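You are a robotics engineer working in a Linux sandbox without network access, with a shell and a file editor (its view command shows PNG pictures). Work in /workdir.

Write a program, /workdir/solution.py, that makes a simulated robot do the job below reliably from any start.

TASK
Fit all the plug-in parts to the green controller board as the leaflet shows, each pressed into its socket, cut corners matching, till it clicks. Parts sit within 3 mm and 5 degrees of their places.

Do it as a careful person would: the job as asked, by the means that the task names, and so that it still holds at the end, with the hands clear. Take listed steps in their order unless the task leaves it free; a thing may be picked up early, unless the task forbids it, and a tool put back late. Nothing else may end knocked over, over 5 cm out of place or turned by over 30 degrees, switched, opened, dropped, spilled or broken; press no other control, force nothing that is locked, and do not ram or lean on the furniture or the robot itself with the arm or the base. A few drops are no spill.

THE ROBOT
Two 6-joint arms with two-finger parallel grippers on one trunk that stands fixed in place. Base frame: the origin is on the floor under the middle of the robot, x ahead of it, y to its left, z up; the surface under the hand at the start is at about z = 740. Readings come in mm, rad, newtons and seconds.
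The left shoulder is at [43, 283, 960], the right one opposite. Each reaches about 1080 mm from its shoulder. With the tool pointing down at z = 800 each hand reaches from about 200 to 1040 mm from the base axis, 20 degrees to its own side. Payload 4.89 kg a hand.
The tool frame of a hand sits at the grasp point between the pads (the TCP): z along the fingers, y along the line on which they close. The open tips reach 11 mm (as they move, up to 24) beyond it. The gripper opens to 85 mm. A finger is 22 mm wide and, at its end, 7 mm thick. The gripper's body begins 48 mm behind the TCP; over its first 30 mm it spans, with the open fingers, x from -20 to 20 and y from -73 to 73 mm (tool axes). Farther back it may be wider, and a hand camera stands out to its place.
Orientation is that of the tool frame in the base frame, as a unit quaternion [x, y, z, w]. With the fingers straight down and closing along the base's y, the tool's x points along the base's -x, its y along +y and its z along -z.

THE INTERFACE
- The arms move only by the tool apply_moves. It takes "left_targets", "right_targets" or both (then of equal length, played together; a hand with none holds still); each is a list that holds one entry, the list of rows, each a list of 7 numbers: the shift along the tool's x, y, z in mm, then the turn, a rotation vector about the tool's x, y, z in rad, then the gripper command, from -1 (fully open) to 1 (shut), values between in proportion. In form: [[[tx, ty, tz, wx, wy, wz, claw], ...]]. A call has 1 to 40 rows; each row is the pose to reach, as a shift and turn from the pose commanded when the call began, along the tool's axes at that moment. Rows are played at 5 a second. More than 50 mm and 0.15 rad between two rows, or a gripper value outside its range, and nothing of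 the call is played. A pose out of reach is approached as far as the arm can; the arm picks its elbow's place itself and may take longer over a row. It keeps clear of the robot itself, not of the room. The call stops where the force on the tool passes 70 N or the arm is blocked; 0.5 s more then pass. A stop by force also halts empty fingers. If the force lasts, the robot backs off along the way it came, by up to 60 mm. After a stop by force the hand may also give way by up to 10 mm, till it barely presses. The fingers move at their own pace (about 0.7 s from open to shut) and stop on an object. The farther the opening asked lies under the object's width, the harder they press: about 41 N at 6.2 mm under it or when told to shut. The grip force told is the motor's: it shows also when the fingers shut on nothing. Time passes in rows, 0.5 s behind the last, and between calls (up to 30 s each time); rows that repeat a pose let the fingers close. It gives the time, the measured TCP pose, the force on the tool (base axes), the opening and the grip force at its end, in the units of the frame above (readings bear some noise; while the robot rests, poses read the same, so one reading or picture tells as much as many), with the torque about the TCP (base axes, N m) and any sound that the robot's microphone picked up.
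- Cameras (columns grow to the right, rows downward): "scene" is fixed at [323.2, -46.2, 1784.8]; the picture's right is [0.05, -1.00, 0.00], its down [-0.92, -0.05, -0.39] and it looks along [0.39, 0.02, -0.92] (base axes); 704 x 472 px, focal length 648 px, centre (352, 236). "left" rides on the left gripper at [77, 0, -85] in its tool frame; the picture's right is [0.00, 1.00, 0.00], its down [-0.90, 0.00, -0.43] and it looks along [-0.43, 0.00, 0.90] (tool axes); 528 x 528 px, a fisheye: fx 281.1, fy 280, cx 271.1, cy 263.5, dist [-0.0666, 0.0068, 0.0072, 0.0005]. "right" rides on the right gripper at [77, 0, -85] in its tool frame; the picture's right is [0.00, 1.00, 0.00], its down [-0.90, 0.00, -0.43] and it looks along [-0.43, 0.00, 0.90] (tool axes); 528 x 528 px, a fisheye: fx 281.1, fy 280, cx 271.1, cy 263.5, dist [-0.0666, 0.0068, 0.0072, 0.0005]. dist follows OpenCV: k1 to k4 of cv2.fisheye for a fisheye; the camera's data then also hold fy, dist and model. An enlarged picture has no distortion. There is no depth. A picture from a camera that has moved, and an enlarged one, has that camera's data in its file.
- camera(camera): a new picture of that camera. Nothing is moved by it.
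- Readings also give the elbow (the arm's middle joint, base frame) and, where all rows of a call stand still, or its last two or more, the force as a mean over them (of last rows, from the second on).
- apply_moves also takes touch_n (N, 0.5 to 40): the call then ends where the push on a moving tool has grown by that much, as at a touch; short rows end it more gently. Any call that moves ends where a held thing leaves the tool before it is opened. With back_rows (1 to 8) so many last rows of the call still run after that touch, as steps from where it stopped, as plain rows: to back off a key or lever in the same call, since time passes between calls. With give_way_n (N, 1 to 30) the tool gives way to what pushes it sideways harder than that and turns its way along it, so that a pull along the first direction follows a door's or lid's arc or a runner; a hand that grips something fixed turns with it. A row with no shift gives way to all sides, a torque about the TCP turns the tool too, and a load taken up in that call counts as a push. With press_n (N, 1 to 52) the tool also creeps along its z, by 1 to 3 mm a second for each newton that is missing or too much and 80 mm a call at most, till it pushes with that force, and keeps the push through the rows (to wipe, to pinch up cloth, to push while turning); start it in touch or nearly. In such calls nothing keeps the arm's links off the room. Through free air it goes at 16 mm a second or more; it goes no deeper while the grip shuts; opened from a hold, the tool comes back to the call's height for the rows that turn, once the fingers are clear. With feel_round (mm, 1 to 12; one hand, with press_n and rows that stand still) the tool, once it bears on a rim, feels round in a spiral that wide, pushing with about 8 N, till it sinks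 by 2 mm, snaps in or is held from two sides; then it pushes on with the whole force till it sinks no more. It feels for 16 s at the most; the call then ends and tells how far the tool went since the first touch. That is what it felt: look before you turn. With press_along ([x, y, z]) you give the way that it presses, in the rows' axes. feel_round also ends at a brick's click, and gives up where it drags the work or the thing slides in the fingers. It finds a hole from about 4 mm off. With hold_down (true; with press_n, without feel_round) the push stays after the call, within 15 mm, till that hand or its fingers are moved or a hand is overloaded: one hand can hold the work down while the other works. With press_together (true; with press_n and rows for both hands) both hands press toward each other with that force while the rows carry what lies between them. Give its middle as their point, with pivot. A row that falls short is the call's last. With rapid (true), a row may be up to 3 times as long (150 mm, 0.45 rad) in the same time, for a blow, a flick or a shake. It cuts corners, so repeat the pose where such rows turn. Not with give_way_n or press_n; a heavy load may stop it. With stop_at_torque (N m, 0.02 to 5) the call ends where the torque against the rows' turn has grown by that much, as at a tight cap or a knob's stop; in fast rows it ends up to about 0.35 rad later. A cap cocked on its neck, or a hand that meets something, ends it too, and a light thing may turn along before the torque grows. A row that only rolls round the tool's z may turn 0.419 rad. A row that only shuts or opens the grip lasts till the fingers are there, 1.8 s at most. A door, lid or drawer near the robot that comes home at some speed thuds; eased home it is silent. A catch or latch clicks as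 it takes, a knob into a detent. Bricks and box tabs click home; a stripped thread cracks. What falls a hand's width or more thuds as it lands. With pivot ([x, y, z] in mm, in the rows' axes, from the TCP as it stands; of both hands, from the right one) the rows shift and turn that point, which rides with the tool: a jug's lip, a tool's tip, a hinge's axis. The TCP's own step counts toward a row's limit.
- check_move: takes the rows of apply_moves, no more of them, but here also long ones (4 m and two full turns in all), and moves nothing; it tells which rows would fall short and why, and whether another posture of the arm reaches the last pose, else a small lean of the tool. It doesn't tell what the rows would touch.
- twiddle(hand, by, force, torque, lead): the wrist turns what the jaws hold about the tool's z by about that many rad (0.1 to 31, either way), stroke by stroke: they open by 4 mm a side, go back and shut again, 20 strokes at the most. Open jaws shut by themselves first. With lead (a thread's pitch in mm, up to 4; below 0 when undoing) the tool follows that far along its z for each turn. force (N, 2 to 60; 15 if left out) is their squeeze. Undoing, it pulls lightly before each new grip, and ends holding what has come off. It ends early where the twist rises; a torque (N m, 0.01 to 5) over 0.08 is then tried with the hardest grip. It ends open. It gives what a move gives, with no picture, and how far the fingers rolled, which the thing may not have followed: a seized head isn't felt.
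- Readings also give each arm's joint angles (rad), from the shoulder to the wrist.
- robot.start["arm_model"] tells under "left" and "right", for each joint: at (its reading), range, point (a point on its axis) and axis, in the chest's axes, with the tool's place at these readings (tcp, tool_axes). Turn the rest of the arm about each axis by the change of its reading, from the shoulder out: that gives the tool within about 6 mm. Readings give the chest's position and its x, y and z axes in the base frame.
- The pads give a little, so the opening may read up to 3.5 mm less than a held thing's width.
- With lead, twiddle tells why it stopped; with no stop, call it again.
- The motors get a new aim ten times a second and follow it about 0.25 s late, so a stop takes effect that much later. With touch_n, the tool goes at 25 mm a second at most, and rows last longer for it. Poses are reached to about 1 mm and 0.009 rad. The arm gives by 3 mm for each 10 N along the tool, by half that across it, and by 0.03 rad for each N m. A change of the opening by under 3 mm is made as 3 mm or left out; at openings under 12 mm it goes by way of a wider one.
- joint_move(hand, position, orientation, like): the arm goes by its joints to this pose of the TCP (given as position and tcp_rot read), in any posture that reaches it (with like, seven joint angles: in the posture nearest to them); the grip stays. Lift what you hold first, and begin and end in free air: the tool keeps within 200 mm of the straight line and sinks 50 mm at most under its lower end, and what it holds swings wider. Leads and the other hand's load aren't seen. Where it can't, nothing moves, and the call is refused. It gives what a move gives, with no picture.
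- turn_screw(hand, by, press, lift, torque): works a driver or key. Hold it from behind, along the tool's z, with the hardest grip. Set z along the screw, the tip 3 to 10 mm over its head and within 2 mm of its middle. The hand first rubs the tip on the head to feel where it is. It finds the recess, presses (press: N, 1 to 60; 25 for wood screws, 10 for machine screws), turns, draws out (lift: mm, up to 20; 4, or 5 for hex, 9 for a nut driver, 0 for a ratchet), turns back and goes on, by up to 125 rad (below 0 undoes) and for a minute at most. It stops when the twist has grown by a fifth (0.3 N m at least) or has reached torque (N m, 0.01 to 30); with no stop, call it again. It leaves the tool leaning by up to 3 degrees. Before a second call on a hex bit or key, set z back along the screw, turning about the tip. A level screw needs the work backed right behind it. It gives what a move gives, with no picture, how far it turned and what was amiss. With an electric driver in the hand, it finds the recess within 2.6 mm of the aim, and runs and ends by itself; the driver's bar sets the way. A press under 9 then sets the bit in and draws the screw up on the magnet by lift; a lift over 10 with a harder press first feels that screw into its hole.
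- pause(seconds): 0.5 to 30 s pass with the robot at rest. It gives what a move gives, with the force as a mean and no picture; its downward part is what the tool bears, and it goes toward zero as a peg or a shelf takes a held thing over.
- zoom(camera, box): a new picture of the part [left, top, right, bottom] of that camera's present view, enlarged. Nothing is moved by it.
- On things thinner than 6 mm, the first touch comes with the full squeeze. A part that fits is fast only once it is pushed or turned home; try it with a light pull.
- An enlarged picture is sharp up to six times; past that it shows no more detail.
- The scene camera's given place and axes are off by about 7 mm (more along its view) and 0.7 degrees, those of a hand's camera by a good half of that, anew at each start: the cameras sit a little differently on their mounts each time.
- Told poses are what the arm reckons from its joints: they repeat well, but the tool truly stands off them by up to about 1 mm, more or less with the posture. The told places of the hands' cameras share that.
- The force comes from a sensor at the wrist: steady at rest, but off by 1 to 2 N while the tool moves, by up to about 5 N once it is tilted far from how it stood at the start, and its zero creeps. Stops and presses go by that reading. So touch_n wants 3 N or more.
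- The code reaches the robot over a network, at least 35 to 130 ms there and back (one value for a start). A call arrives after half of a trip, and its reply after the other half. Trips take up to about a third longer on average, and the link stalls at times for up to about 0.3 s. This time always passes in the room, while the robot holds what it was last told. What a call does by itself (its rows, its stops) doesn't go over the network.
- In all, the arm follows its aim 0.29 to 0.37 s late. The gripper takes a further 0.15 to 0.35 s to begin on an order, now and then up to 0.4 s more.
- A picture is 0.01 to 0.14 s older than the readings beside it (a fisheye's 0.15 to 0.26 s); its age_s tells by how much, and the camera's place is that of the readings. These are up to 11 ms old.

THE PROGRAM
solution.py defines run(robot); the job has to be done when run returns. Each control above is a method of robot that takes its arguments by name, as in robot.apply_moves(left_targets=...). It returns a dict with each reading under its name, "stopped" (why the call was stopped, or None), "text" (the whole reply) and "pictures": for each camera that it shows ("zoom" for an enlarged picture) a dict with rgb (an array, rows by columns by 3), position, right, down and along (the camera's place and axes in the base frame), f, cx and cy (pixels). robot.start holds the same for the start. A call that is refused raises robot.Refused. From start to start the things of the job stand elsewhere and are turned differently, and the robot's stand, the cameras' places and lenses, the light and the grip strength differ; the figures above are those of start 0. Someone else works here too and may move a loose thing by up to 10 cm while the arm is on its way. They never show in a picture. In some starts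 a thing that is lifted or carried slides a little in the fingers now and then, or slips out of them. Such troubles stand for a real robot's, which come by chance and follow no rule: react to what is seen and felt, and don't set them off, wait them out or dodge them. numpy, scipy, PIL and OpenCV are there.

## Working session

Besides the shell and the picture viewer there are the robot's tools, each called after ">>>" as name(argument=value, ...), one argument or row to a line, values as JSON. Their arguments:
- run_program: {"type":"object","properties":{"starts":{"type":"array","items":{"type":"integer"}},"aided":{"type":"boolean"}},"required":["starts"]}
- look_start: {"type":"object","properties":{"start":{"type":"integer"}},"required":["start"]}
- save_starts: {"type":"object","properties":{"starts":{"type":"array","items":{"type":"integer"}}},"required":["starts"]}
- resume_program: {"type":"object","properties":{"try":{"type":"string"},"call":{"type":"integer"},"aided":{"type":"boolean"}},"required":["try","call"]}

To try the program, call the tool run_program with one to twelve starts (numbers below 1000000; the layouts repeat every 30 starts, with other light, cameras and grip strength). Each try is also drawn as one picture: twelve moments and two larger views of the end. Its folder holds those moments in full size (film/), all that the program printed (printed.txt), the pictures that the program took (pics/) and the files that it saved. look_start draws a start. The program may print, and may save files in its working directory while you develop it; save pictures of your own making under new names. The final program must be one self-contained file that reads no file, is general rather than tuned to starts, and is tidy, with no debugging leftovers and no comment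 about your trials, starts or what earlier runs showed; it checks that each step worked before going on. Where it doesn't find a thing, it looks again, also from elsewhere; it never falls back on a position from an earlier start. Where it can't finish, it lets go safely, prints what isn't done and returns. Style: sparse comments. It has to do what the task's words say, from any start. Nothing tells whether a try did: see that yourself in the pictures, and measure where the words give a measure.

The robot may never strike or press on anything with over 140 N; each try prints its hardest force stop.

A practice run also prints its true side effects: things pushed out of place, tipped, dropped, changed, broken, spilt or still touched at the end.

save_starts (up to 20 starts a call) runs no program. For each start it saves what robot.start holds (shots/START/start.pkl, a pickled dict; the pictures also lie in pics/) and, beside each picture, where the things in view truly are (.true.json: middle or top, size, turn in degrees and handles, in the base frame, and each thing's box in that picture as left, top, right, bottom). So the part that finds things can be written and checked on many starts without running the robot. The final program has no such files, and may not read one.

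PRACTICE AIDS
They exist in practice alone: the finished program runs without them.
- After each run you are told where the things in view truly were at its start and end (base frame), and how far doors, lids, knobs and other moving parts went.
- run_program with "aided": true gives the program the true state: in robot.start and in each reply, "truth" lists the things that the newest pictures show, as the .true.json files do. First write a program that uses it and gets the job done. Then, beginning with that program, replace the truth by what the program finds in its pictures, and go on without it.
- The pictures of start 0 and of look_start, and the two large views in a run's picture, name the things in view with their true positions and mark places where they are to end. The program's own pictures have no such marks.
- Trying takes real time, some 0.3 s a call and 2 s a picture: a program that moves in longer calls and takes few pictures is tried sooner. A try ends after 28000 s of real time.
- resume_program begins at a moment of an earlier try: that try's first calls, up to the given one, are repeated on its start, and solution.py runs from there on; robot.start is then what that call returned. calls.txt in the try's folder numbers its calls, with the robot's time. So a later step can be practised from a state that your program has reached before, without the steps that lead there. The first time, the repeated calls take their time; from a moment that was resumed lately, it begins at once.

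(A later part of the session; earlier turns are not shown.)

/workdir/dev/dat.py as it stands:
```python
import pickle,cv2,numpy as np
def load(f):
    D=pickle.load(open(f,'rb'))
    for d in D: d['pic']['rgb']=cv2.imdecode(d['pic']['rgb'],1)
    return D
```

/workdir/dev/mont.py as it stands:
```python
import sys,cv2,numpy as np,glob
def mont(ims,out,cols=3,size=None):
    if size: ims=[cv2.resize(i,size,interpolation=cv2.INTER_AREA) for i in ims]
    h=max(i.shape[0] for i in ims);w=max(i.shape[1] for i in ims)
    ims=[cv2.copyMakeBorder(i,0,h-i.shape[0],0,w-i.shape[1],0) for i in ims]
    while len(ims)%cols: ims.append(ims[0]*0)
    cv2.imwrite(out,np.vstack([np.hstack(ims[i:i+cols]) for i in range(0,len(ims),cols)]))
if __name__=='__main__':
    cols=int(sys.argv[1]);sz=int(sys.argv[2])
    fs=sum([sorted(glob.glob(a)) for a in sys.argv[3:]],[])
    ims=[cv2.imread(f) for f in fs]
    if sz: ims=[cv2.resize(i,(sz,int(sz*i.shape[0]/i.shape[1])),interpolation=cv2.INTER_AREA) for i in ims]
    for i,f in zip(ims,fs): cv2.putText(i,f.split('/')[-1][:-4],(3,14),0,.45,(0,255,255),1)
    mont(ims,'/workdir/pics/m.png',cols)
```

```bash
cd /workdir; cat src/i_job.py
```

```text
SWEEP_ROWS = (510, 470), (610, 650), (720, 830)
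SWEEP_COLUMNS = {'left': ((80, 80), (250, 260), (400, 440)), 'right': ((-80, -80), (-210, -260), (-330, -440))}
BENCH_MIDDLE = np.array([600.0, 0.0, 740.0])
PUSHES = 20, 30, 40, 47, 52


class Mishap(Exception):
    """A step didn't work out."""


class Job:
    def __init__(self, robot):
        self.hands = left, right = Hand(robot, 'left'), Hand(robot, 'right')
        left.other, right.other = right, left
        self.hand = self.scene = None
        self.part = self.grasp = self.snapshot = self.lost_at = None
        self.slid = 0.0
        self.setbacks = self.vary = self.surveys = self.board_doubts = 0

    @property
    def fitted(self):
        return {part.socket[0]: part for part in self.scene.parts if part.socket} if self.scene else {}

    @property
    def load(self):
        return self.grasp and self.grasp.pose.inv()(self.part.kind.corners)

    def loose(self, kind):
        """The parts of a kind that are still to be fitted: strays on the board first, then the handiest."""
        scene = self.scene
        return sorted((part for part in scene.parts if part.kind is kind and not part.socket), key=lambda part: (
            not scene.on_board(part.pose.p), not part.upright, np.linalg.norm(part.pose.p - scene.board.p + EX * 150)))

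    def hands_for(self, place, loyalty=200):
        return sorted(self.hands, key=lambda h: abs(h.base[1] - place[1]) - loyalty * (h is self.hand))

    def screens(self):
        """What hides bits of the board: the fitted parts and a held one."""
        solids = [part.pose(part.kind.corners) for part in self.fitted.values()]
        return [planes_of(solid) for solid in solids + ([self.hand.pose(self.load)] if self.grasp else [])]

    def room(self):
        return Room(self.scene, self.part)

    # Moving

    def move(self, corners, step=45.0):
        if corners is None:
            raise Mishap('no free way for the arm')
        for tolerance in 2, 5:
            stopped = self.hand.follow(corners, step)
            if stopped:
                raise Mishap(stopped)
            if not corners or np.linalg.norm(self.hand.pose.p - corners[-1].p) < tolerance:
                return
            corners = corners[-1:]
        raise Mishap('the arm fell short')

    def reach(self, goal):
        self.move(self.room().route(self.hand, self.hand.pose, goal, self.hand.width, self.load))

    def rise(self):
        hand = self.hand
        room = Room(self.scene, self.grasp and self.part)
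        above = room.hover(hand.pose, hand.width, self.load, 0) or hand.pose.moved(EZ * 100)
        height = above.p[2] - hand.pose.p[2]
        if height > 0:
            self.move([hand.pose.moved(way_out(hand.pose) * min(height, 25)), above][:1 + (height > 26)], 12)

    def park(self):
        hand, goal = self.hand, PARK[self.hand.side]
        corners = self.room().route(hand, hand.pose, goal, hand.width) if self.scene else [goal]
        self.move([hand.pose.moved(EZ * max(goal.p[2] - hand.pose.p[2], 0)), goal] if corners is None else corners)

    def use(self, hand):
        if self.hand not in (None, hand):
            self.park()
        self.hand = hand

    def look(self, point, direction, distance, radius):
        """A view of a point from about that direction, in a list that is empty if the hand can't get there."""
        room = self.room()
        for steeper in 0, 0.5, 2:
            corners = room.vantage(self.hand, point, unit(direction + EZ * steeper), distance)
            if corners is not None:
                self.move(corners)
                return [self.hand.view(point, radius)]
        return []

    # Getting to know the bench

    def sweep(self, hand):
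        """Views of a hand's half of the bench from a safe height, and one view of the bench's middle."""
        self.use(hand)
        self.park()
        close, wide, middle, aside = [], [], None, self.surveys % 3
        for row, (x, look_x) in enumerate(SWEEP_ROWS):
            for y, look_y in SWEEP_COLUMNS[hand.side][::1 if row == 1 else -1]:
                self.move([Pose(DOWN, (x - 30 * aside, y * (1 - 0.08 * aside), 1080))])
                target = np.array([look_x, look_y, BENCH_MIDDLE[2]])
                close.append(hand.view(target, 190))
                if row == 1 and abs(y) < 100:
                    middle = hand.view(BENCH_MIDDLE, 300)
                elif row != 1 and abs(y) > 300:
                    wide.append(hand.view(target + [-30, np.sign(y) * 120, 0], 330))
        hand.camera.cast = colour_cast(close)
        return close, wide, middle

    def table_height(self):
        hand, scene = self.hand, self.scene
        spot = next(self.room().spots(scene.board.p - EX * 150))
        goal = Pose(DOWN, spot + EZ * tip_reach(20))
        hand.opening = 20
        self.reach(goal.moved(EZ * 60))
        hand.feel([goal.moved(EZ * 8), goal.moved(EZ * 3)], 14)
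        height = hand.pose.p[2] - tip_reach(hand.width)
        self.rise()
        return height

    def calibrate(self, hand):
        """Learns how the hand's camera sits and where the board is for this hand; returns the views taken."""
        self.use(hand)
        board, views = self.scene.board, []
        board = board.moved(EZ * (self.table_height() + RIM_HEIGHT - board.p[2]))
        hand.opening = OPEN
        for angles in ((0, 10), (80, -12), (-80, 25), (0, -15)), ((40, 20), (-40, -10), (0, 0)):
            for yaw, lean in rad(angles):
                R = rot(EZ * yaw) @ rot(-EY * lean) @ DOWN
                goal = Pose(R, board.p - R @ (LENS + rot(-EY * rad(10)) @ EZ * 290))
                corners = self.room().route(hand, hand.pose, goal, OPEN)
                if corners is not None:
                    self.move(corners)
                    views.append(hand.view(board.p, 150))
            if len(views) > 2:
                hand.board, good = calibrate(hand.camera, views, board, 0.15)
                if good:
                    return views
        raise Mishap("the board's sockets can't be made out")

    def relocate(self, hand):
        """Learns anew where the board is for a hand whose camera is known; returns the views taken."""
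        self.use(hand)
        board = self.scene.board.moved(EZ * (hand.board.p[2] - self.scene.board.p[2]))
        views = self.look(board.p, EZ - 0.2 * EX, 280, 150)
        for view in views:
            board = match_board(view, board, 10, rad([-2, -1, 0, 1, 2]), 1.0, self.fitted)[1]
            hand.board = track_board(view, board, self.fitted, self.screens(), 0.03)[0]
        return views

    def survey(self):
        """Maps the bench, the board and the parts, keeping only what is known to be fitted."""
        fitted, known = self.fitted, all(hand.board for hand in self.hands)
        sweeps = {hand: self.sweep(hand) for hand in sorted(self.hands, key=lambda h: h is not self.hand)}
        self.surveys += 1
        close, wide = ([view for sweep in sweeps.values() for view in sweep[k]] for k in (0, 1))
        middles = [sweep[2] for sweep in sweeps.values()]
        around = self.scene.board if known else level(BENCH_MIDDLE + EZ * RIM_HEIGHT)
        turns = rad(np.arange(-45, 46, 1.5) if known else np.arange(0, 360, 3))
        found = [match_board(view, around, 200, turns, 2.0, fitted) for view in middles]
        overview = close + wide + middles
        self.scene = Scene(overview, max(found, key=lambda f: f[0])[1], fitted.values())
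        for hand in list(sweeps)[::-1]:
            close += self.relocate(hand) if known else self.calibrate(hand)
        left, right = (hand.board for hand in self.hands)
        self.scene = Scene(overview, Pose(left.R, (left.p + right.p) / 2), fitted.values())
        self.scene.find_parts(close, anywhere=self.surveys > 1)

    def forget(self, part, place):
        self.scene.parts.remove(part)
        self.part, self.grasp, self.lost_at = None, None, place

    def search_round(self, place):
        place = np.r_[place[:2], self.scene.table + 10]
        self.use(self.hands_for(place)[0])
        views = [view for side in ((-0.25, 0.3, 1), (0.1, 0, 1), (-0.25, -0.3, 1)) for view in self.look(place, np.array(side), 300, 170)]
        self.scene.find_parts(views, anywhere=True)

    def search(self, kind):
        """Looks again for a kind of part, in turn close over the trays and the board and over the whole bench."""
        if self.setbacks % 2:
            self.survey()
        for x in -250, 250, 0:
            if not self.loose(kind):
                self.search_round(self.scene.board(EX * x))
        if not self.loose(kind):
            raise Mishap(f'no {kind.name} in sight')

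    def examine(self, part):
        """Takes a close look at a part from two sides, to know its pose and the side of its cut corners."""
        top = part.pose.R[:, 2] * [1, 1, 0]
        if np.linalg.norm(top) > 0.5:
            side, slant = unit(np.cross(EZ, top)), EZ - 0.3 * unit(top)
        else:
            side, slant = part.pose.R[:, 0] * 1.5, EZ
        views = [view for k in (0.5, -0.5) for view in self.look(part.pose.p, slant + k * side, 170, 55)]
        if len(views) < 2:
            views += self.look(part.pose.p, EZ - 0.5 * EX, 200, 55)
        sightings = sightings_of(views, part.pose.p)
        if not sightings:
            raise Mishap(f'no way to look at the {part.kind.name}')
        fit = best_fit(part.kind, sightings, self.scene.floors(part.pose.p), True)
        if fit.quality < 0.6 or self.scene.buried(fit) or best_colour(fit, sightings) is not part.kind:
            self.scene.false_finds.append((part.kind, part.pose.p))
            self.forget(part, part.pose.p)
            raise Mishap(f'the {part.kind.name} is not where it was seen')
        part.pose, part.examined = key_side(fit, sightings, part.pose), True

    # Handling a part

    def plan(self, part):
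        """The hand, the plan and the route for the next thing to do with a part."""
        room = self.room()
        for plans in choices(room, part, self.vary):
            first = 0 if not plans or plans[0].up is None else self.vary * (len(plans) // 7 + 1) % len(plans)
            for hand in self.hands_for(part.pose.p, 300):
                for plan in plans[first:] + plans[:first]:
                    corners = room.way_to(hand, plan)
                    if corners is not None:
                        return hand, plan, corners
        self.nudge(part)
        raise Mishap(f'no room to take the {part.kind.name}')

    def nudge(self, part):
        """Pushes a part that is hemmed in toward more open ground."""
        room = self.room()
        pushes = room.nudges(part)
        first = self.setbacks % 4 * len(pushes) // 6
        for hand, (begin, shift) in product(self.hands_for(part.pose.p), pushes[first:] + pushes[:first]):
            above = room.arm_clear(hand, [begin, begin.moved(shift)]) and room.hover(begin, 0)
            corners = above and Room(self.scene).route(hand, hand.pose, above.moved(EZ * 15), 0)
            if corners:
                self.use(hand)
                hand.grip(0)
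                self.move(corners)
                if hand.feel([begin], 0)[1] < 2:
                    short = hand.feel([begin.moved(shift)], 0, 6)[1]
                    part.pose = part.pose.moved(shift - unit(shift) * short)
                    self.move([hand.pose.moved(-3 * unit(shift))])
                return

    def last_look(self, plan):
        """Makes sure from just above that the part is still there, and aims at it."""
        hand, part = self.hand, plan.part
        if self.room().sees(hand.pose(LENS), part.pose.p):
            sightings = [Sighting(hand.view(part.pose.p, 45), part.pose.p)]
            fit = Fit(part.kind, part.pose, sightings, (2, 2, 0.15, 0.01, 0.01, 0.06))
            if fit.edge_share < 0.4 - 0.05 * self.setbacks or np.linalg.norm(fit.pose.p - part.pose.p) > 4:
                raise Mishap(f'the {part.kind.name} is not as expected')
            part.pose = fit.pose

    def take(self, plan, corners):
        hand, part = self.hand, plan.part
        hand.grip(plan.opening)
        self.move(corners)
        self.last_look(plan)
        tool = plan.tool
        entry = tool.moved(way_out(tool) * 22)
        self.move([Pose(tool.R, [*entry.p[:2], hand.pose.p[2]])])
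        touched, short = hand.feel([entry, tool], 0)
        if touched and short > 2.5:
            raise Mishap('the fingers met something')
        if touched:
            hand.play([hand.pose.moved(way_out(tool) * 1.5)] * 2)
        part.examined = False
        hand.grip(0)
        if not -3.6 < hand.width - plan.grasp.width < 2:
            hand.grip(plan.opening)
            raise Mishap(f"the fingers didn't close on the {part.kind.name} as meant")
        held = hand.pose.inv() * Pose(plan.tilt @ part.pose.R, part.pose.p)
        expected = plan.grasp.pose.inv()
        held = Pose(expected.R, [held.p[0], expected.p[1], held.p[2]])
        self.grasp, self.slid = plan.grasp.shifted(held.inv()), 0.0
        view = hand.view(hand.pose(held.p), 45)
        self.snapshot = Snapshot(part.kind, hand.pose, held, view)
        if plan.up is None and part.kind.name in LETTERING and reads_backward(part.kind, hand.pose * held, view):
            self.grasp = self.grasp.shifted(HALF_TURN * self.grasp.pose)
        self.rise()

    def holding(self):
        return self.hand.width > 4

    def confirm_held(self):
        if 'left the tool' in str(self.hand.reply['stopped']) or not self.holding():
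            raise Mishap(f'the {self.part.kind.name} has slipped out')

    def check_hold(self):
        """Finds how the part sits between the fingers; tells whether it has shifted."""
        hand, kind, held = self.hand, self.part.kind, self.grasp.pose.inv()
        self.confirm_held()
        view = hand.view(hand.pose(held.p), 45)
        slip = self.snapshot.slip(view)
        if slip:
            self.slid += np.linalg.norm(slip(self.load) - self.load, axis=1).max()
            self.grasp = self.grasp.shifted((slip * held).inv())
            self.snapshot = Snapshot(kind, hand.pose, slip * held, view)
        return slip is not None

    def release(self, gap):
        self.hand.grip(self.grasp.span + gap)
        self.part.pose, self.grasp = self.hand.pose * self.grasp.pose.inv(), None
        self.rise()

    def put_down(self, up):
        """Puts the held part on a free place of the table, if it can with its direction up on top."""
        hand, part, room = self.hand, self.part, self.room()
        rest = None
        for _ in range(4):
            if not self.check_hold() and rest:
                break
            on_top = self.grasp.pose.R @ hand.pose.R[2]
            ups = [up, *sorted(part.kind.rests, key=lambda u: -u @ on_top)[:3], on_top]
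            landings = (room.landing(hand, hand.pose, part.kind, self.grasp, u, self.setbacks, picky)
                        for u in ups for picky in (True, False))
            rest, corners = next(filter(None, landings), (None, None))
            self.move(corners)
        tool = rest * self.grasp.pose
        self.move([Pose(tool.R, [*tool.p[:2], hand.pose.p[2]])])
        touched, short = hand.feel([tool], 4 + min(self.slid, 10), 3.5)
        self.confirm_held()
        if short > (12 if self.slid else 7):
            self.rise()
            raise Mishap('the place for the part is not free')
        self.release(10)
        part.pose, part.examined = rest, touched and abs(short) < 2.5 and not self.slid and not self.setbacks

    # Fitting a part

    def line_up(self, socket):
        """Brings the held part over its socket and returns the tool's pose with the part's foot at the rim."""
        hand, part, room = self.hand, self.part, self.room()

        def at_rim():
            return seat(hand.board, socket).moved(EZ * SEATED) * self.grasp.pose

        self.reach(room.hover(at_rim(), self.grasp.width, self.load))
        self.check_hold()
        view = hand.view(seat(hand.board, socket).p, 70)
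        board, share = track_board(view, hand.board, self.fitted, self.screens())
        if share > 0.5:
            hand.board = board
        elif self.board_doubts == 0:
            self.board_doubts = 1
            raise Mishap('the board is not as expected')
        tool = at_rim()
        if self.slid > 4.5:
            raise Mishap(f'the {part.kind.name} has shifted in the fingers')
        if not room.admits(tool.moved(-EZ * (SEATED - 1.5)), self.grasp.width + 5):
            raise Mishap('the fingers have no room at the socket')
        self.move([Pose(tool.R, [*tool.p[:2], hand.pose.p[2]])])
        return tool

    def enter(self, socket, spread):
        """Lowers the plug, feels for the hole and pushes; tells whether the plug has gone in."""
        hand, clicks = self.hand, self.hand.clicks
        tool = self.line_up(socket)
        _, short = hand.feel([tool], SEATED)
        self.confirm_held()
        if -3.2 < short < 5 and hand.clicks == clicks:
            hand.press([12], 2, feel_round=spread)
        # The black sockets' contacts grip right below the rim, the others only near the bottom.
        if hand.clicks == clicks and tool.p[2] - hand.pose.p[2] > (-0.3 if socket[0] in BLACK_SOCKETS else 3.2):
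            hand.press(PUSHES, hold_down=True)
        if hand.clicks > clicks and socket[0] in BLACK_SOCKETS:
            hand.press([25, 38], hold_down=True)
        return hand.clicks > clicks or tool.p[2] - hand.pose.p[2] > 3.2

    def fit(self, socket):
        part, clicks = self.part, self.hand.clicks
        for attempt in range(4):
            if attempt == 2 and part.kind.keyed:
                self.grasp = self.grasp.shifted(HALF_TURN * self.grasp.pose)
            if self.enter(socket, 3 + attempt % 2 * 2):
                break
            self.rise()
            if self.slid:
                raise Mishap(f'the {part.kind.name} has shifted in the fingers')
        else:
            raise Mishap(f"the {part.kind.name} doesn't go in")
        self.release(7)
        part.pose, part.clicked = seat(self.hand.board, socket), self.hand.clicks > clicks
        self.finish(socket)

    def press_on_top(self, socket):
        hand, part, clicks = self.hand, self.part, self.hand.clicks
        home = seat(hand.board, socket)
        top = home(np.array([-3.5 * (part.kind.name == 'timer'), 0, part.kind.solids[-1][1][:, 2].max()]))
        tool = Pose(home.R @ fitting_grasp(part.kind, np.sign(home.R[:, 1] @ hand.pose.R[:, 1]) or 1).pose.R, top + EZ * tip_reach(0))
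        hand.grip(0)
        self.reach(tool.moved(EZ * 30))
        touched, short = hand.feel([tool.moved(EZ * 12), tool.moved(EZ * 5)], 8)
        if touched and short < 2:
            hand.press(PUSHES, hold_down=True)
        part.clicked |= hand.clicks > clicks
        self.move([hand.pose.moved(EZ * 20)], 12)
        hand.grip(40)

    def finish(self, socket):
        """Presses a part that stands in its socket home, unless it has clicked, and looks whether it sits there."""
        part = self.part
        if not part.clicked:
            self.press_on_top(socket)
        home = seat(self.hand.board, socket)
        fit = Fit(part.kind, home, [Sighting(self.hand.view(home.p, 45), home.p)], (0.5, 0.5, 0.5, 0.02, 0.02, 0.02))
        if fit.edge_share < 0.35 or np.linalg.norm(fit.pose.p - home.p) > 2:
            self.examine(part)
            if np.linalg.norm(part.pose.p - home.p) > 2.5 or angle(part.pose.R[:, 2], EZ) > rad(5):
                part.clicked = False
                raise Mishap(f"the {part.kind.name} doesn't sit in its socket")
        if not part.clicked:
            print(f'{socket[0]}: it sits and was pressed with all the force, but no click was heard')
        part.pose, part.socket = home, socket

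    # The job

    def advance(self, socket):
        """Does the next thing that brings a part into a socket."""
        kind = KINDS[socket[1]]
        self.part = None
        self.rise()
        if self.board_doubts == 1:
            self.board_doubts = 2
            self.survey()
        if self.lost_at is not None:
            place, self.lost_at = self.lost_at, None
            self.search_round(place)
        if not self.loose(kind):
            self.search(kind)
        loose = self.loose(kind)
        part = self.part = loose[self.setbacks // 5 % len(loose)]
        if not part.examined:
            self.use(self.hands_for(part.pose.p)[self.setbacks % 4 == 3])
            self.examine(part)
        offset = part.pose.p - seat(self.hand.board, socket).p
        if part.upright and np.linalg.norm(offset[:2]) < 2.5 and offset[2] < 5.5 and self.setbacks % 3 == 1:
            return self.finish(socket)
        hand, plan, corners = self.plan(part)
        self.use(hand)
        self.take(plan, corners)
        if plan.up is None:
            self.fit(socket)
        else:
            self.put_down(plan.up)

    def recover(self):
        """Gets the hand empty and up into free air."""
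        hand, part = self.hand, self.part
        if part:
            part.examined = False
        if self.grasp:
            hand.play([hand.pose] * 2)
            if not self.holding():
                self.forget(part, hand.pose.p)
        try:
            self.rise()
            if self.grasp:
                self.put_down(EZ)
        except Mishap as mishap:
            print('while recovering:', mishap)
            if self.grasp:
                self.let_go()

    def let_go(self):
        hand = self.hand
        if self.holding():
            hand.feel([hand.pose.moved(EZ * (self.scene.table - hand.pose(self.load)[:, 2].min()))], 3)
            hand.grip(hand.width + 12)
        self.forget(self.part, hand.pose.p)
        hand.follow([hand.pose.moved(EZ * 60)], 12)

    def fill(self, socket):
        self.setbacks = self.vary = self.board_doubts = steps = 0
        while socket[0] not in self.fitted and self.setbacks < 12:
            try:
                self.advance(socket)
                self.vary, steps = 0, steps + 1
                if steps > 3:
                    self.vary = self.setbacks = self.setbacks + 1
                    steps = 1
            except Mishap as mishap:
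                print(f'{socket[0]}: {mishap}')
                self.vary = self.setbacks = self.setbacks + 1
                steps = 0
                self.recover()

    def begin(self):
        for _ in range(3):
            try:
                for self.hand in self.hands:
                    self.park()
                return self.survey()
            except Mishap as mishap:
                print('while surveying:', mishap)
        raise Mishap("the bench can't be mapped")

    def run(self):
        self.begin()
        for socket in PLAN * 2:
            self.fill(socket)
        self.part = None
        self.park()


def run(robot):
    job = Job(robot)
    try:
        job.run()
    except Mishap as mishap:
        print('Giving up:', mishap)
    missing = [label for label, _, _, _ in PLAN if label not in job.fitted]
    print('Not done: ' + ', '.join(missing) if missing else 'All parts are fitted.')
```

```bash
cd /workdir; cat src/b_models.py src/d_pose.py; cat dev/lib.py dev/t5.py
```

```text
class Kind(Shape):
    """A plug-in part. Its frame: origin in the middle, z up when fitted, cut corners toward +y."""

    def __init__(self, name, foot, cut, solids, marks):
        drop = EZ * max(v[:, 2].max() for _, v in solids) / 2
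        super().__init__([(m, v - drop) for m, v in solids], [('mark', v - drop) for v in marks])
        self.name, self.keyed = name, cut > 0
        self.rim = outline(foot[0] + 5.2, foot[1] + 5.2, cut and cut + 1.55)
        self.material = np.array([MATERIALS.index(m) for m, _ in solids])
        self.colour = solids[-1][0]
        self.foot = -drop
        self.shoulder = self.solids[-1][1][:, 2].min()
        self.rests = self.resting_normals()
        self.radius = np.linalg.norm(self.corners, axis=1).max()

    def resting_normals(self):
        """For each side of the part, its up direction when it lies on that side."""
        planes = planes_of(self.corners)
        rests = []
        for down in (-EY, EY, -EX, EX, -EZ, EZ):
            reach = planes[:, :3] @ down
            rests.append(-planes[np.argmin(np.where(reach > 0.01, -planes[:, 3] / np.maximum(reach, 0.01), np.inf)), :3])
        return rests


def block(name, colour, size, foot, cut, marks=()):
    solids = [(colour, plug(*foot, cut)), (colour, box(*size[:2], PLUG, size[2]))]
    return Kind(name, foot, cut, solids, marks)


def terminal(name, colour, ways):
    width = 7.6 * ways
    screws = [cylinder(2.7, 23.9, 24.2, at=(7.6 * (i + 0.5) - width / 2, 0)) for i in range(ways)]
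    return block(name, colour, (width, 14.8, 24), (width - 4.5, 10.5), 3, screws)


def module(name, colour, pcb, foot, cut, body, marks=()):
    solids = [('cream', plug(*foot, cut)), ('cream', box(foot[0] + 4.5, foot[1] + 4.3, PLUG, 11)),
              ('pcb', box(*pcb, 11, 12.5)), (colour, body)]
    return Kind(name, foot, cut, solids, marks)


def lamp(colour):
    return module(colour + ' lamp', colour, (17, 16), (10.5, 8.5), 2.6, dome(7.3, 12.5, 31.5))


# For each material: the two ends of its range of log(R/G), log(B/G), a tolerance, and limits of its log brightness.
TINTS = {
    'table': ((-0.27, 0.17), (-0.35, 0.21), 0.08, 3.5, 6), 'grey': ((0, 0), (-0.04, 0.03), 0.09, 4.3, 6),
    'white': ((0.02, -0.02), (-0.03, 0.02), 0.09, 4.7, 6), 'black': ((0, 0), (-0.05, 0.03), 0.12, 0, 4.9),
    'cream': ((0, -0.04), (-0.04, -0.14), 0.11, 4.3, 6), 'pcb': ((-0.22, -0.1), (-0.85, -0.5), 0.17, 0, 5.3),
    'green': ((-0.32, -0.24), (-1.3, -0.85), 0.2, 3.8, 6), 'red': ((0.45, -0.03), (1.5, -0.1), 0.2, 0, 6),
    'orange': ((0.3, -0.3), (0.72, -0.9), 0.17, 0, 6), 'yellow': ((0.1, -0.5), (0.22, -2), 0.17, 0, 6),
    'blue': ((-0.22, 0.38), (-0.55, 0.7), 0.15, 0, 6)}
MATERIALS = list(TINTS)
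PLUG = 7.0
KINDS = {k.name: k for k in [
    block('timer', 'grey', (39.8, 14.6, 32.6), (35.4, 10.5), 3, [cylinder(4, 32.5, 33.6, at=(12.3, 0))]),
    module('buzzer', 'black', (25, 24), (14.5, 10.5), 3, cylinder(11.5, 12.5, 25.7),
           [box(4.2, 0.9, 25.6, 25.8, at=(7, 0)), box(0.9, 4.2, 25.6, 25.8, at=(7, 0))]),
    module('relay', 'blue', (25, 19), (18.5, 8.5), 2.6, box(18.8, 15.4, 12.5, 27.9)),
    block('orange fuse', 'orange', (25.9, 11.6, 24), (21.4, 7.4), 0),
    block('red fuse', 'red', (25.9, 11.6, 24), (21.4, 7.4), 0),
    lamp('red'), lamp('yellow'), lamp('green'),
    block('coding block', 'white', (14.9, 12.6, 24.9), (10.5, 8.5), 0),
    terminal('orange terminal', 'orange', 2), terminal('grey terminal', 'grey', 4), terminal('green terminal', 'green', 3)]}

# On top of the parts without cut corners: the text, its width and height, and whether it is light (1) or dark (-1).
LETTERING = {'red fuse': ('10 A', 14.6, 5.4, 1), 'orange fuse': ('5 A', 14.6, 7.0, 1), 'coding block': ('CODE', 12.0, 3.4, -1)}

# The leaflet's steps in order: socket label, part, and the socket's place on the board
# (x to the right, y toward the cut corners, z = 0 at the sockets' rims).
PLAN = [
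    ('BZ1', 'buzzer', 96, 48), ('TIMER', 'timer', -88, 48),
    ('K1', 'relay', -30, 48), ('K2', 'relay', 9, 48), ('K3', 'relay', 48, 48),
    ('F2', 'red fuse', -64, 0), ('F1', 'orange fuse', -102, 0),
    ('GREEN 1', 'green lamp', 28, 0), ('GREEN 2', 'green lamp', 55, 0),
    ('YELLOW 1', 'yellow lamp', 1, 0), ('YELLOW 2', 'yellow lamp', 109, 0),
    ('RED 1', 'red lamp', -26, 0), ('RED 2', 'red lamp', 82, 0),
    ('CALL KEYS', 'grey terminal', 6, -48), ('12 V IN', 'orange terminal', -34, -48), ('CODE', 'coding block', -106, -48),
    ('OUT A', 'green terminal', 54, -48), ('OUT B', 'green terminal', 98, -48)]




def sphere(n):
    k = np.arange(n) + 0.5
    z, a = 1 - 2 * k / n, k * np.pi * (3 - 5 ** 0.5)
    return np.c_[np.sqrt(1 - z * z) * np.cos(a), np.sqrt(1 - z * z) * np.sin(a), z]


def rotations(ups, turns):
    """Rotations that raise each of the directions ups, at so many turns about the vertical."""
    raised = [swing(up, EZ) if up[2] > -0.999 else rot(EX * np.pi) for up in ups]
    return np.array([rot(EZ * 2 * np.pi * k / turns) @ R for R in raised for k in range(turns)])


SIGHT_LINES = sphere(240)
ANY_ROTATION = rotations([up for up in sphere(200) if up[1] >= 0], 30)
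HALF_TURN = Pose(rot(EZ * np.pi), np.zeros(3))
EDGE_WORTH, SAMPLES, CELL = 3.0, 72, 1.5


def edge_weights(shape, index, on_outline, ray):
    return shape.length[index] * np.linalg.norm(np.cross(shape.tangent[index], ray), axis=1) * np.where(on_outline, 1, 0.6)


def even_choice(weights):
    total = np.cumsum(weights)
    return np.searchsorted(total, (np.arange(SAMPLES) + 0.5) * total[-1] / SAMPLES), np.full(SAMPLES, total[-1] / SAMPLES)


@cache
def sights(kind):
    """From every side: indices of seen edge samples, of seen face samples, and what each is worth."""
    found = []
    for ray in SIGHT_LINES:
        edges, on_outline = kind.edges_seen(ray * 250)
        skin, facing = kind.skin_seen(ray * 250)
        i, length = even_choice(edge_weights(kind, edges, on_outline, ray))
        j, area = even_choice(facing)
        found.append((edges[i], skin[j], np.r_[length * EDGE_WORTH, area]))
    return [np.array(column) for column in zip(*found)]


class Sighting:
    """What a view shows round a point, resampled on a plane that faces the camera."""
    HALF, STEP = 48.0, CELL / 2

    def __init__(self, view, centre):
        self.view, self.distance = view, np.linalg.norm(view.eye - centre)
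        self.frame = Pose(swing(EZ, unit(view.eye - centre)), centre)
        grid = plane_grid(self.frame, self.HALF, self.HALF, self.STEP)
        self.shown = view.shows(grid.reshape(-1, 3)).reshape(grid.shape[:2])
        self.colours = view.colours(grid, self.STEP)
        bins = tuple(np.moveaxis(((self.colours + [1.5, 2, -3]) / [0.05, 0.05, 0.08]).astype(int).clip(0, 59), 2, 0))
        around = view.frames(grid) & (np.linalg.norm(grid - centre, axis=2) > 27)
        counts = np.zeros((60, 60, 60), 'f')
        np.add.at(counts, tuple(b[around] for b in bins), 1 / max(around.sum(), 500))
        common = (ndimage.uniform_filter(counts, 3)[bins] * 27 / 0.08).clip(0, 1)
        self.background = np.maximum(common, likeness(self.colours, 'table'))
        self.vote = cache(self.vote)
        self.edges = cache(self.edges)

    def flatten(self, local):
        return local[..., :2] * (self.distance / (self.distance - local[..., 2:]))

    def vote(self, material):
        return (likeness(self.colours, MATERIALS[material]) - self.background - 0.2) * self.shown

    def edges(self):
        """Edge strength for eight directions."""
        a, b, light = np.moveaxis(self.colours, 2, 0)
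        image = np.dstack([a * 0.8, b * 0.8, light * 1.7]).astype('f')
        gx, gy = cv2.Sobel(image, -1, 0, 1) / 4, cv2.Sobel(image, -1, 1, 0) / 4
        total = np.linalg.norm(np.dstack([gx, gy]), axis=2) + 1e-6
        maps = []
        for turn in np.arange(8) * np.pi / 8:
            share = np.linalg.norm(gy * np.cos(turn) - gx * np.sin(turn), axis=2) / total
            maps.append(((share ** 8 * total / (total + 0.12) - 0.2) * self.shown).astype('f'))
        return maps

    def rough_scores(self, kind, turns, centres):
        """Scores of a kind at each rotation, for each of that rotation's centres."""
        local = self.frame.R.T @ turns
        edges, skin, worth = (table[(local[:, 2] @ SIGHT_LINES.T).argmax(1)] for table in sights(kind))
        points = np.concatenate([kind.point[edges], kind.skin[skin]], 1) @ local.transpose(0, 2, 1)
        tangents = kind.tangent[edges] @ local.transpose(0, 2, 1)
        materials, slot = np.unique(kind.material, return_inverse=True)
        channel = np.c_[np.round(np.arctan2(tangents[..., 1], tangents[..., 0]) * 8 / np.pi).astype(int) % 8,
                        8 + slot[kind.skin_owner[skin]]]
        half, play = int(kind.radius / CELL) + 1, 13
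        cell = np.round(self.flatten(points) / CELL).astype(int).clip(-half, half) + half
        size, margin = 2 * half + 1, round(self.HALF / CELL) - half - play
        maps = np.array([cv2.GaussianBlur(m.astype('f'), (0, 0), 1.0)[::2, ::2] for m in [*self.edges(), *map(self.vote, materials)]])
        windows = sliding_window_view(maps[:, margin:len(maps[0]) - margin, margin:len(maps[0]) - margin], (2 * play + 1,) * 2, (1, 2))
        column = (channel * size + cell[..., 0]) * size + cell[..., 1]
        templates = sparse.csr_matrix((worth.ravel().astype('f'), column.ravel(), np.arange(len(turns) + 1) * 2 * SAMPLES),
                                      (len(turns), len(maps) * size * size))
        scores = templates @ windows.reshape(templates.shape[1], -1)
        shift = np.round(self.flatten(self.frame.inv()(centres)) / CELL).astype(int).clip(-play, play) + play
        return np.take_along_axis(scores, shift[..., 0] * (2 * play + 1) + shift[..., 1], 1)

    def assess(self, kind, pose):
        """Edge length that is matched and that is in sight; likewise the colour votes and their area."""
        eye = pose.inv()(self.view.eye)
        points, tangents, weights = edges_in(self.view, kind, pose)
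        if len(points) < 10:
            return np.zeros(4)
        _, offset, contrast = self.view.find_edges(points, tangents, 1.0)
        tolerance = 0.3 + 0.35 * self.view.pixel_size(pose.p)
        matched = weights @ (contrast / (contrast + 0.03) * np.exp(-(offset / tolerance) ** 2))
        index, facing = kind.skin_seen(eye)
        cell = np.round((self.flatten((self.frame.inv() * pose)(kind.skin[index])) + self.HALF) / self.STEP).astype(int)
        i, j = cell.clip(0, len(self.shown) - 1).T
        material = kind.material[kind.skin_owner[index]]
        votes = sum((self.vote(m)[i, j] * facing)[material == m].sum() for m in set(material))
        return np.array([matched, weights.sum(), votes, facing @ self.shown[i, j]])


def edges_in(view, shape, pose):
    eye = pose.inv()(view.eye)
    index, on_outline = shape.edges_seen(eye)
    points = pose(shape.point[index])
    shown = view.shows(points)
    return points[shown], shape.tangent[index[shown]] @ pose.R.T, edge_weights(shape, index, on_outline, unit(eye))[shown]


def refine(shape, pose, views, slack, axes=np.eye(3), reaches=(2.5, 1.6, 1.0, 0.7)):
    """Moves a pose onto the edges in the views; slack says how far it may go along and about the axes."""
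    start, shifts = pose, np.zeros((len(views), 3))
    prior = np.r_[slack, [0.4 if len(views) > 1 else 0.01] * shifts.size] ** -2.0
    for reach in reaches:
        blocks = [np.zeros((0, len(prior) + 2))]
        for k, view in enumerate(views):
            points, tangents, weights = edges_in(view, shape, pose.moved(shifts[k]))
            if len(points) > 10:
                across, offset, contrast = view.find_edges(points, tangents, reach)
                J = np.zeros((len(points), len(prior)))
                J[:, :3], J[:, 3:6], J[:, 6 + 3 * k:9 + 3 * k] = across @ axes, np.cross(points - pose.p, across) @ axes, across
                trust = weights * contrast / (contrast + 0.08) / (0.35 + 0.5 * view.pixel_size(pose.p)) ** 2
                blocks.append(np.c_[J, offset, trust])
        A = np.vstack(blocks)
        pull = np.r_[(start.p - pose.p) @ axes, rotvec(start.R @ pose.R.T) @ axes, -shifts.ravel()]
        x = robust_step(A[:, :-2], A[:, -2], A[:, -1], reach / 3, prior, pull)
        pose, shifts = Pose(rot(axes @ x[3:6]) @ pose.R, pose.p + axes @ x[:3]), shifts + x[6:].reshape(-1, 3)
    return pose, shifts


class Fit:
    """A kind of part at the pose, near a first guess, that suits the sightings best."""

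    def __init__(self, kind, guess, sightings, slack, **options):
        self.kind = kind
        self.pose, shifts = refine(kind, guess, [s.view for s in sightings], slack, **options)
        matched, length, votes, area = np.mean([s.assess(kind, self.pose.moved(d)) for s, d in zip(sightings, shifts)], 0)
        self.score = EDGE_WORTH * (matched - 0.35 * length) + votes - 12 * np.mean(shifts ** 2)
        self.edge_share, self.colour_share = matched / max(length, 20), votes / max(area, 50)
        self.quality = self.edge_share + self.colour_share / 2


def guesses(kind, sightings, floors, resting, keep):
    """The likeliest poses round the sightings' centre, the part's lowest point at one of the heights floors."""
    turns = rotations(np.array(kind.rests)[[0, 2, 4, 5]], 36) if resting else ANY_ROTATION
    grid = plane_grid(level(sightings[0].frame.p * [1, 1, 0]), 12, 12, CELL if resting else 2).reshape(-1, 3)
    grid = np.vstack([grid + EZ * z for z in floors])
    centres = (grid - EZ * (turns[:, 2] @ kind.corners.T).min(1)[:, None, None]).astype('f')
    scores = sum(s.rough_scores(kind, turns, centres) for s in sightings) / len(sightings)
    best, found = scores.max(1), []
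    for _ in range(keep):
        k = best.argmax()
        found.append((best[k], Pose(turns[k], centres[k, scores[k].argmax()])))
        for same in (turns[k], turns[k] @ HALF_TURN.R):
            best[(turns * same).sum((1, 2)) > 1 + 2 * np.cos(rad(25))] = -np.inf
    return found


def sightings_of(views, centre, most=3):
    """The sharpest of the views that show a place, from well separate points."""
    chosen = []
    for view in sorted(views, key=lambda v: v.pixel_size(centre)):
        if (view.shows(centre[None], 18 / view.pixel_size(centre))[0] and len(chosen) < most
                and all(np.linalg.norm(view.eye - other.eye) > 25 for other in chosen)):
            chosen.append(view)
    return [Sighting(view, centre) for view in chosen]


def best_fit(kind, sightings, floors, thorough):
    """The best pose of a kind, lying on a side or, where the ground is uneven or thorough is asked, tilted."""
    flat = len(floors) == 1
    rough = guesses(kind, sightings, floors, True, 3)
    fits = [Fit(kind, pose, sightings, (9, 9, 0.3 if flat else 4, 0.02, 0.02, 0.5))
            for score, pose in rough if score > 0.6 * rough[0][0] or pose is rough[0][1]]
    best = max(fits, key=lambda f: f.score)
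    if (thorough and best.quality < 0.95) or (not flat and best.quality > 0.4):
        tilted = [Fit(kind, pose, sightings, (9, 9, 4, 0.3, 0.3, 0.3)) for _, pose in guesses(kind, sightings, floors, False, 4)]
        best = max([best] + [f for f in tilted if f.score > best.score + 15], key=lambda f: f.score)
    best.pose = best.pose.moved(EZ * max(floors[0] - best.pose(kind.corners)[:, 2].min(), 0))
    return best


def best_colour(fit, sightings):
    """Of the kinds that differ from a fit's kind in colour alone, the one that the sightings suit best."""
    alike = [kind for kind in KINDS.values() if np.allclose(kind.size, fit.kind.size)]
    return max(alike, key=lambda kind: sum(s.assess(kind, fit.pose)[2] for s in sightings))


def key_side(fit, sightings, expected):
    """Of a fit's pose and that pose turned round, the one whose cut corners show, or else the expected one."""
    turned = fit.pose * HALF_TURN
    margin = 6 * np.sign((expected.R * (fit.pose.R - turned.R)).sum())
    if fit.kind.keyed:
        a, b = (Fit(fit.kind, pose, sightings, (3, 3, 3, 0.1, 0.1, 0.1), reaches=(1.6, 1, 0.7)) for pose in (fit.pose, turned))
        margin += a.score - b.score
    return fit.pose if margin >= 0 else turned


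def reads_backward(kind, pose, view):
    """Whether the lettering on top of a part shows that it is turned round from a pose."""
    text, width, height, sign = LETTERING[kind.name]
    letters = cv2.putText(np.zeros((60, 200), np.uint8), text, (5, 50), cv2.FONT_HERSHEY_SIMPLEX, 1.5, 255, 5)
    x, y, w, h = cv2.boundingRect(letters)
    pattern = cv2.resize(letters[y:y + h, x:x + w].astype('f'), (round(5 * width), round(5 * height)), interpolation=cv2.INTER_AREA)
    pattern = detail(cv2.GaussianBlur(pattern / 800, (0, 0), 1))
    top = sign * view.sample(plane_grid(pose * level(-kind.foot), width / 2 + 3, height / 2 + 1.5, 0.2))[..., 2].T
    forward, backward = (cv2.matchTemplate(detail(t), pattern, cv2.TM_CCOEFF_NORMED).max() for t in (top[::-1], top[:, ::-1]))
    return backward > forward + 0.08


class Snapshot:
    """The edges of a held part that the hand's camera sees run from finger to finger, in the tool's frame."""

    def __init__(self, kind, tool, held, view):
        self.tool_in_view = view.told.inv() * tool
        points, tangents, self.weights = edges_in(view, kind, tool * held)
        if len(points):
            across, offset, contrast = view.find_edges(points, tangents, 1.6)
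            self.points, self.tangents = tool.inv()(points + across * offset[:, None]), tangents @ tool.R
            self.weights *= self.tangents[:, 1] ** 2 * contrast / (contrast + 0.06)

    def agreement(self, tool, view):
        _, offset, contrast = view.find_edges(tool(self.points), self.tangents @ tool.R.T, 0.7)
        return self.weights @ (contrast / (contrast + 0.015) * np.exp(-(offset / 0.4) ** 2)) / self.weights.sum()

    def slip(self, view):
        """How the part has slid and swivelled between the pads since, or None if it hasn't."""
        tool = view.told * self.tool_in_view
        unmoved = self.agreement(tool, view) if self.weights.sum() > 3 else 1
        if unmoved > 0.65:
            return None
        down, pads = unit(-tool.R[2] * [1, 0, 1]), EZ * 17
        best = unmoved + 0.15, None
        for slide in np.arange(-3, 14, 0.6):
            for turn in rad(np.arange(-45, 46, 3)):
                slip = Pose(rot(EY * turn), pads + down * slide) * level(-pads)
                score = self.agreement(tool * slip, view) - 0.005 * abs(slide) - 0.15 * abs(turn)
                best = max(best, (score, slip), key=lambda b: b[0])
        return best[1]
import glob,pickle,sys,time
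sys.path.insert(0,'/workdir/dev')
for f in sorted(glob.glob('/workdir/src/*.py')): exec(compile(open(f).read(),f,'exec'))
from mont import mont
from dat import load
np.set_printoptions(precision=2,suppress=True,linewidth=170)
class Fake:
    def __init__(s,start): s.start=start
def views_of(D,H):
    for d in D:
        d['v']=View(d['pic'],H[d['side']].camera,[planes_of(Pose(d['R'],d['p'])(s)) for s in fingers(d.get('w',85))])
def dataset(f):
    D=load(f);st=D[0].get('start') or pickle.load(open('/workdir/shots/%s/start.pkl'%f.split('start')[-1].split('/')[0],'rb'))
    H={s:Hand(Fake(st),s) for s in('left','right')};views_of(D,H);return D,H
def tpose(t): return Pose(rot([0,0,rad(t['yaw'])])@rot([rad(t['tilt']),0,0]),t['centre'])
def tkind(t):
    return [k for k in KINDS if all(w in t['name'] for w in k.split())][0]
def ready(f):
    D,H=dataset(f'/workdir/runs/{f}/data.pkl')
    for s,h in H.items():
        V=[d['v'] for d in D if d['tag']=='board' and d['side']==s]
        sc,b=match_board(V[0],level([620,0,767.5],-np.pi/2),200,[0],2.0)
        h.board,ok=calibrate(h.camera,V,b,.3)
        if not ok: print('cal bad',f,s)
        c=np.vstack([chroma(v.log[::6,::6]).reshape(-1,3) for v in [d['v'] for d in D if d['tag']=='survey' and d['side']==s]])
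        k=(c[:,1]-c[:,0]>.3)&(c[:,1]>0);h.camera.cast=np.median(c[k,:2],0)-[-.30,.19]
    T=D[0].get('all') or D[0]['start']['truth']
    return D,H,T
def perr(k,F,T):
    a=[np.degrees(np.linalg.norm(rotvec(F.R.T@T.R@S))) for S in (np.eye(3),HALF_TURN.R)]
    return np.linalg.norm(F.p-T.p).round(1),round(min(a),1),'FLIP' if a[1]<a[0] and k.keyed else ''
def overlay(v,k,F,half=None,size=240):
    im=np.clip(np.exp(v.log)-20,0,255).astype('uint8')[:,:,::-1].copy();u=v.project(F.p);h=half or 32/v.pixel_size(F.p);s=size/2/h
    M=np.array([[s,0,size/2-s*u[0]],[0,s,size/2-s*u[1]]]);im=cv2.warpAffine(im,M,(size,size),flags=cv2.INTER_CUBIC)
    if k is not None:
        for q in (v.project(edges_in(v,k,F)[0])*s+M[:,2]).round().astype(int):
            if 0<=q.min() and q.max()<size: im[q[1],q[0]]=(255,0,255)
    return im
import os,hashlib
_h=hashlib.md5(open('/workdir/src/b_models.py','rb').read()).hexdigest()[:6];_f=f'/tmp/sights_{_h}.pkl'
if not os.path.exists(_f): pickle.dump({n:sights(k) for n,k in KINDS.items()},open(_f,'wb'))
_S=pickle.load(open(_f,'rb'));sights=lambda k:_S[k.name]
def scene_of(n):
    P,d,b=pickle.load(open(f'/tmp/scene_start{n}.pkl','rb'));S=Scene.__new__(Scene);S.__dict__.update(d);S.board=Pose(*b);S.parts=[Part(KINDS[k],Pose(R,p)) for k,R,p in P]
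    st=pickle.load(open(f'/workdir/shots/{n}/start.pkl','rb'));H=[Hand(Fake(st),s) for s in('left','right')];H[0].other,H[1].other=H[1],H[0]
    return S,H
import json
def run_view(folder,i,mount=None):
    F=[f for f in sorted(glob.glob(f'/workdir/runs/{folder}/pics/*zoom.png'),key=lambda f:int(f.split('/')[-1].split('_')[0]))]
    j=json.load(open(F[i-1][:-4]+'.json'));j['rgb']=cv2.imread(F[i-1])[:,:,::-1]
    class C: pass
    C.mount=mount or Pose(np.eye(3),np.zeros(3));C.cast=np.zeros(2)
    return j,C
from lib import *
for f in sys.argv[1:]:
    D,H,T=ready(f);t0=time.time()
    b=Pose(H['left'].board.R,(H['left'].board.p+H['right'].board.p)/2)
    S=Scene([d['v'] for d in D if d['tag'] in('survey','wide')],b);t1=time.time()
    S.find_parts([d['v'] for d in D if d['tag'] in('survey','board')])
    print(f,'t %.1f %.1f'%(t1-t0,time.time()-t1),len(S.parts),'lack',[k.name for k in KINDS.values() if S.lacking(k)],flush=True)
    for t in T:
        k=KINDS[tkind(t)];P=[p for p in S.parts if p.kind is k and np.linalg.norm(p.pose.p-t['centre'])<12]
        if not P: print('  MISS',t)
        elif perr(k,P[0].pose,tpose(t))[1]>8 or perr(k,P[0].pose,tpose(t))[0]>4: print('  off',k.name,t['centre'],t['tilt'],*perr(k,P[0].pose,tpose(t)))
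    h=S.heights()-740;im=cv2.applyColorMap((np.log1p(h.clip(0,400)/3)*52).astype('uint8'),cv2.COLORMAP_TURBO)[::-1,::-1]
    cv2.imwrite(f'../pics/h_{f[4:]}.png',im[130:1080,100:1700])
    pickle.dump(([(p.kind.name,p.pose.R,p.pose.p) for p in S.parts],{k:v for k,v in S.__dict__.items() if k not in('parts','log','board')},(b.R,b.p)),open(f'/tmp/scene_{f[4:]}.pkl','wb'))
```

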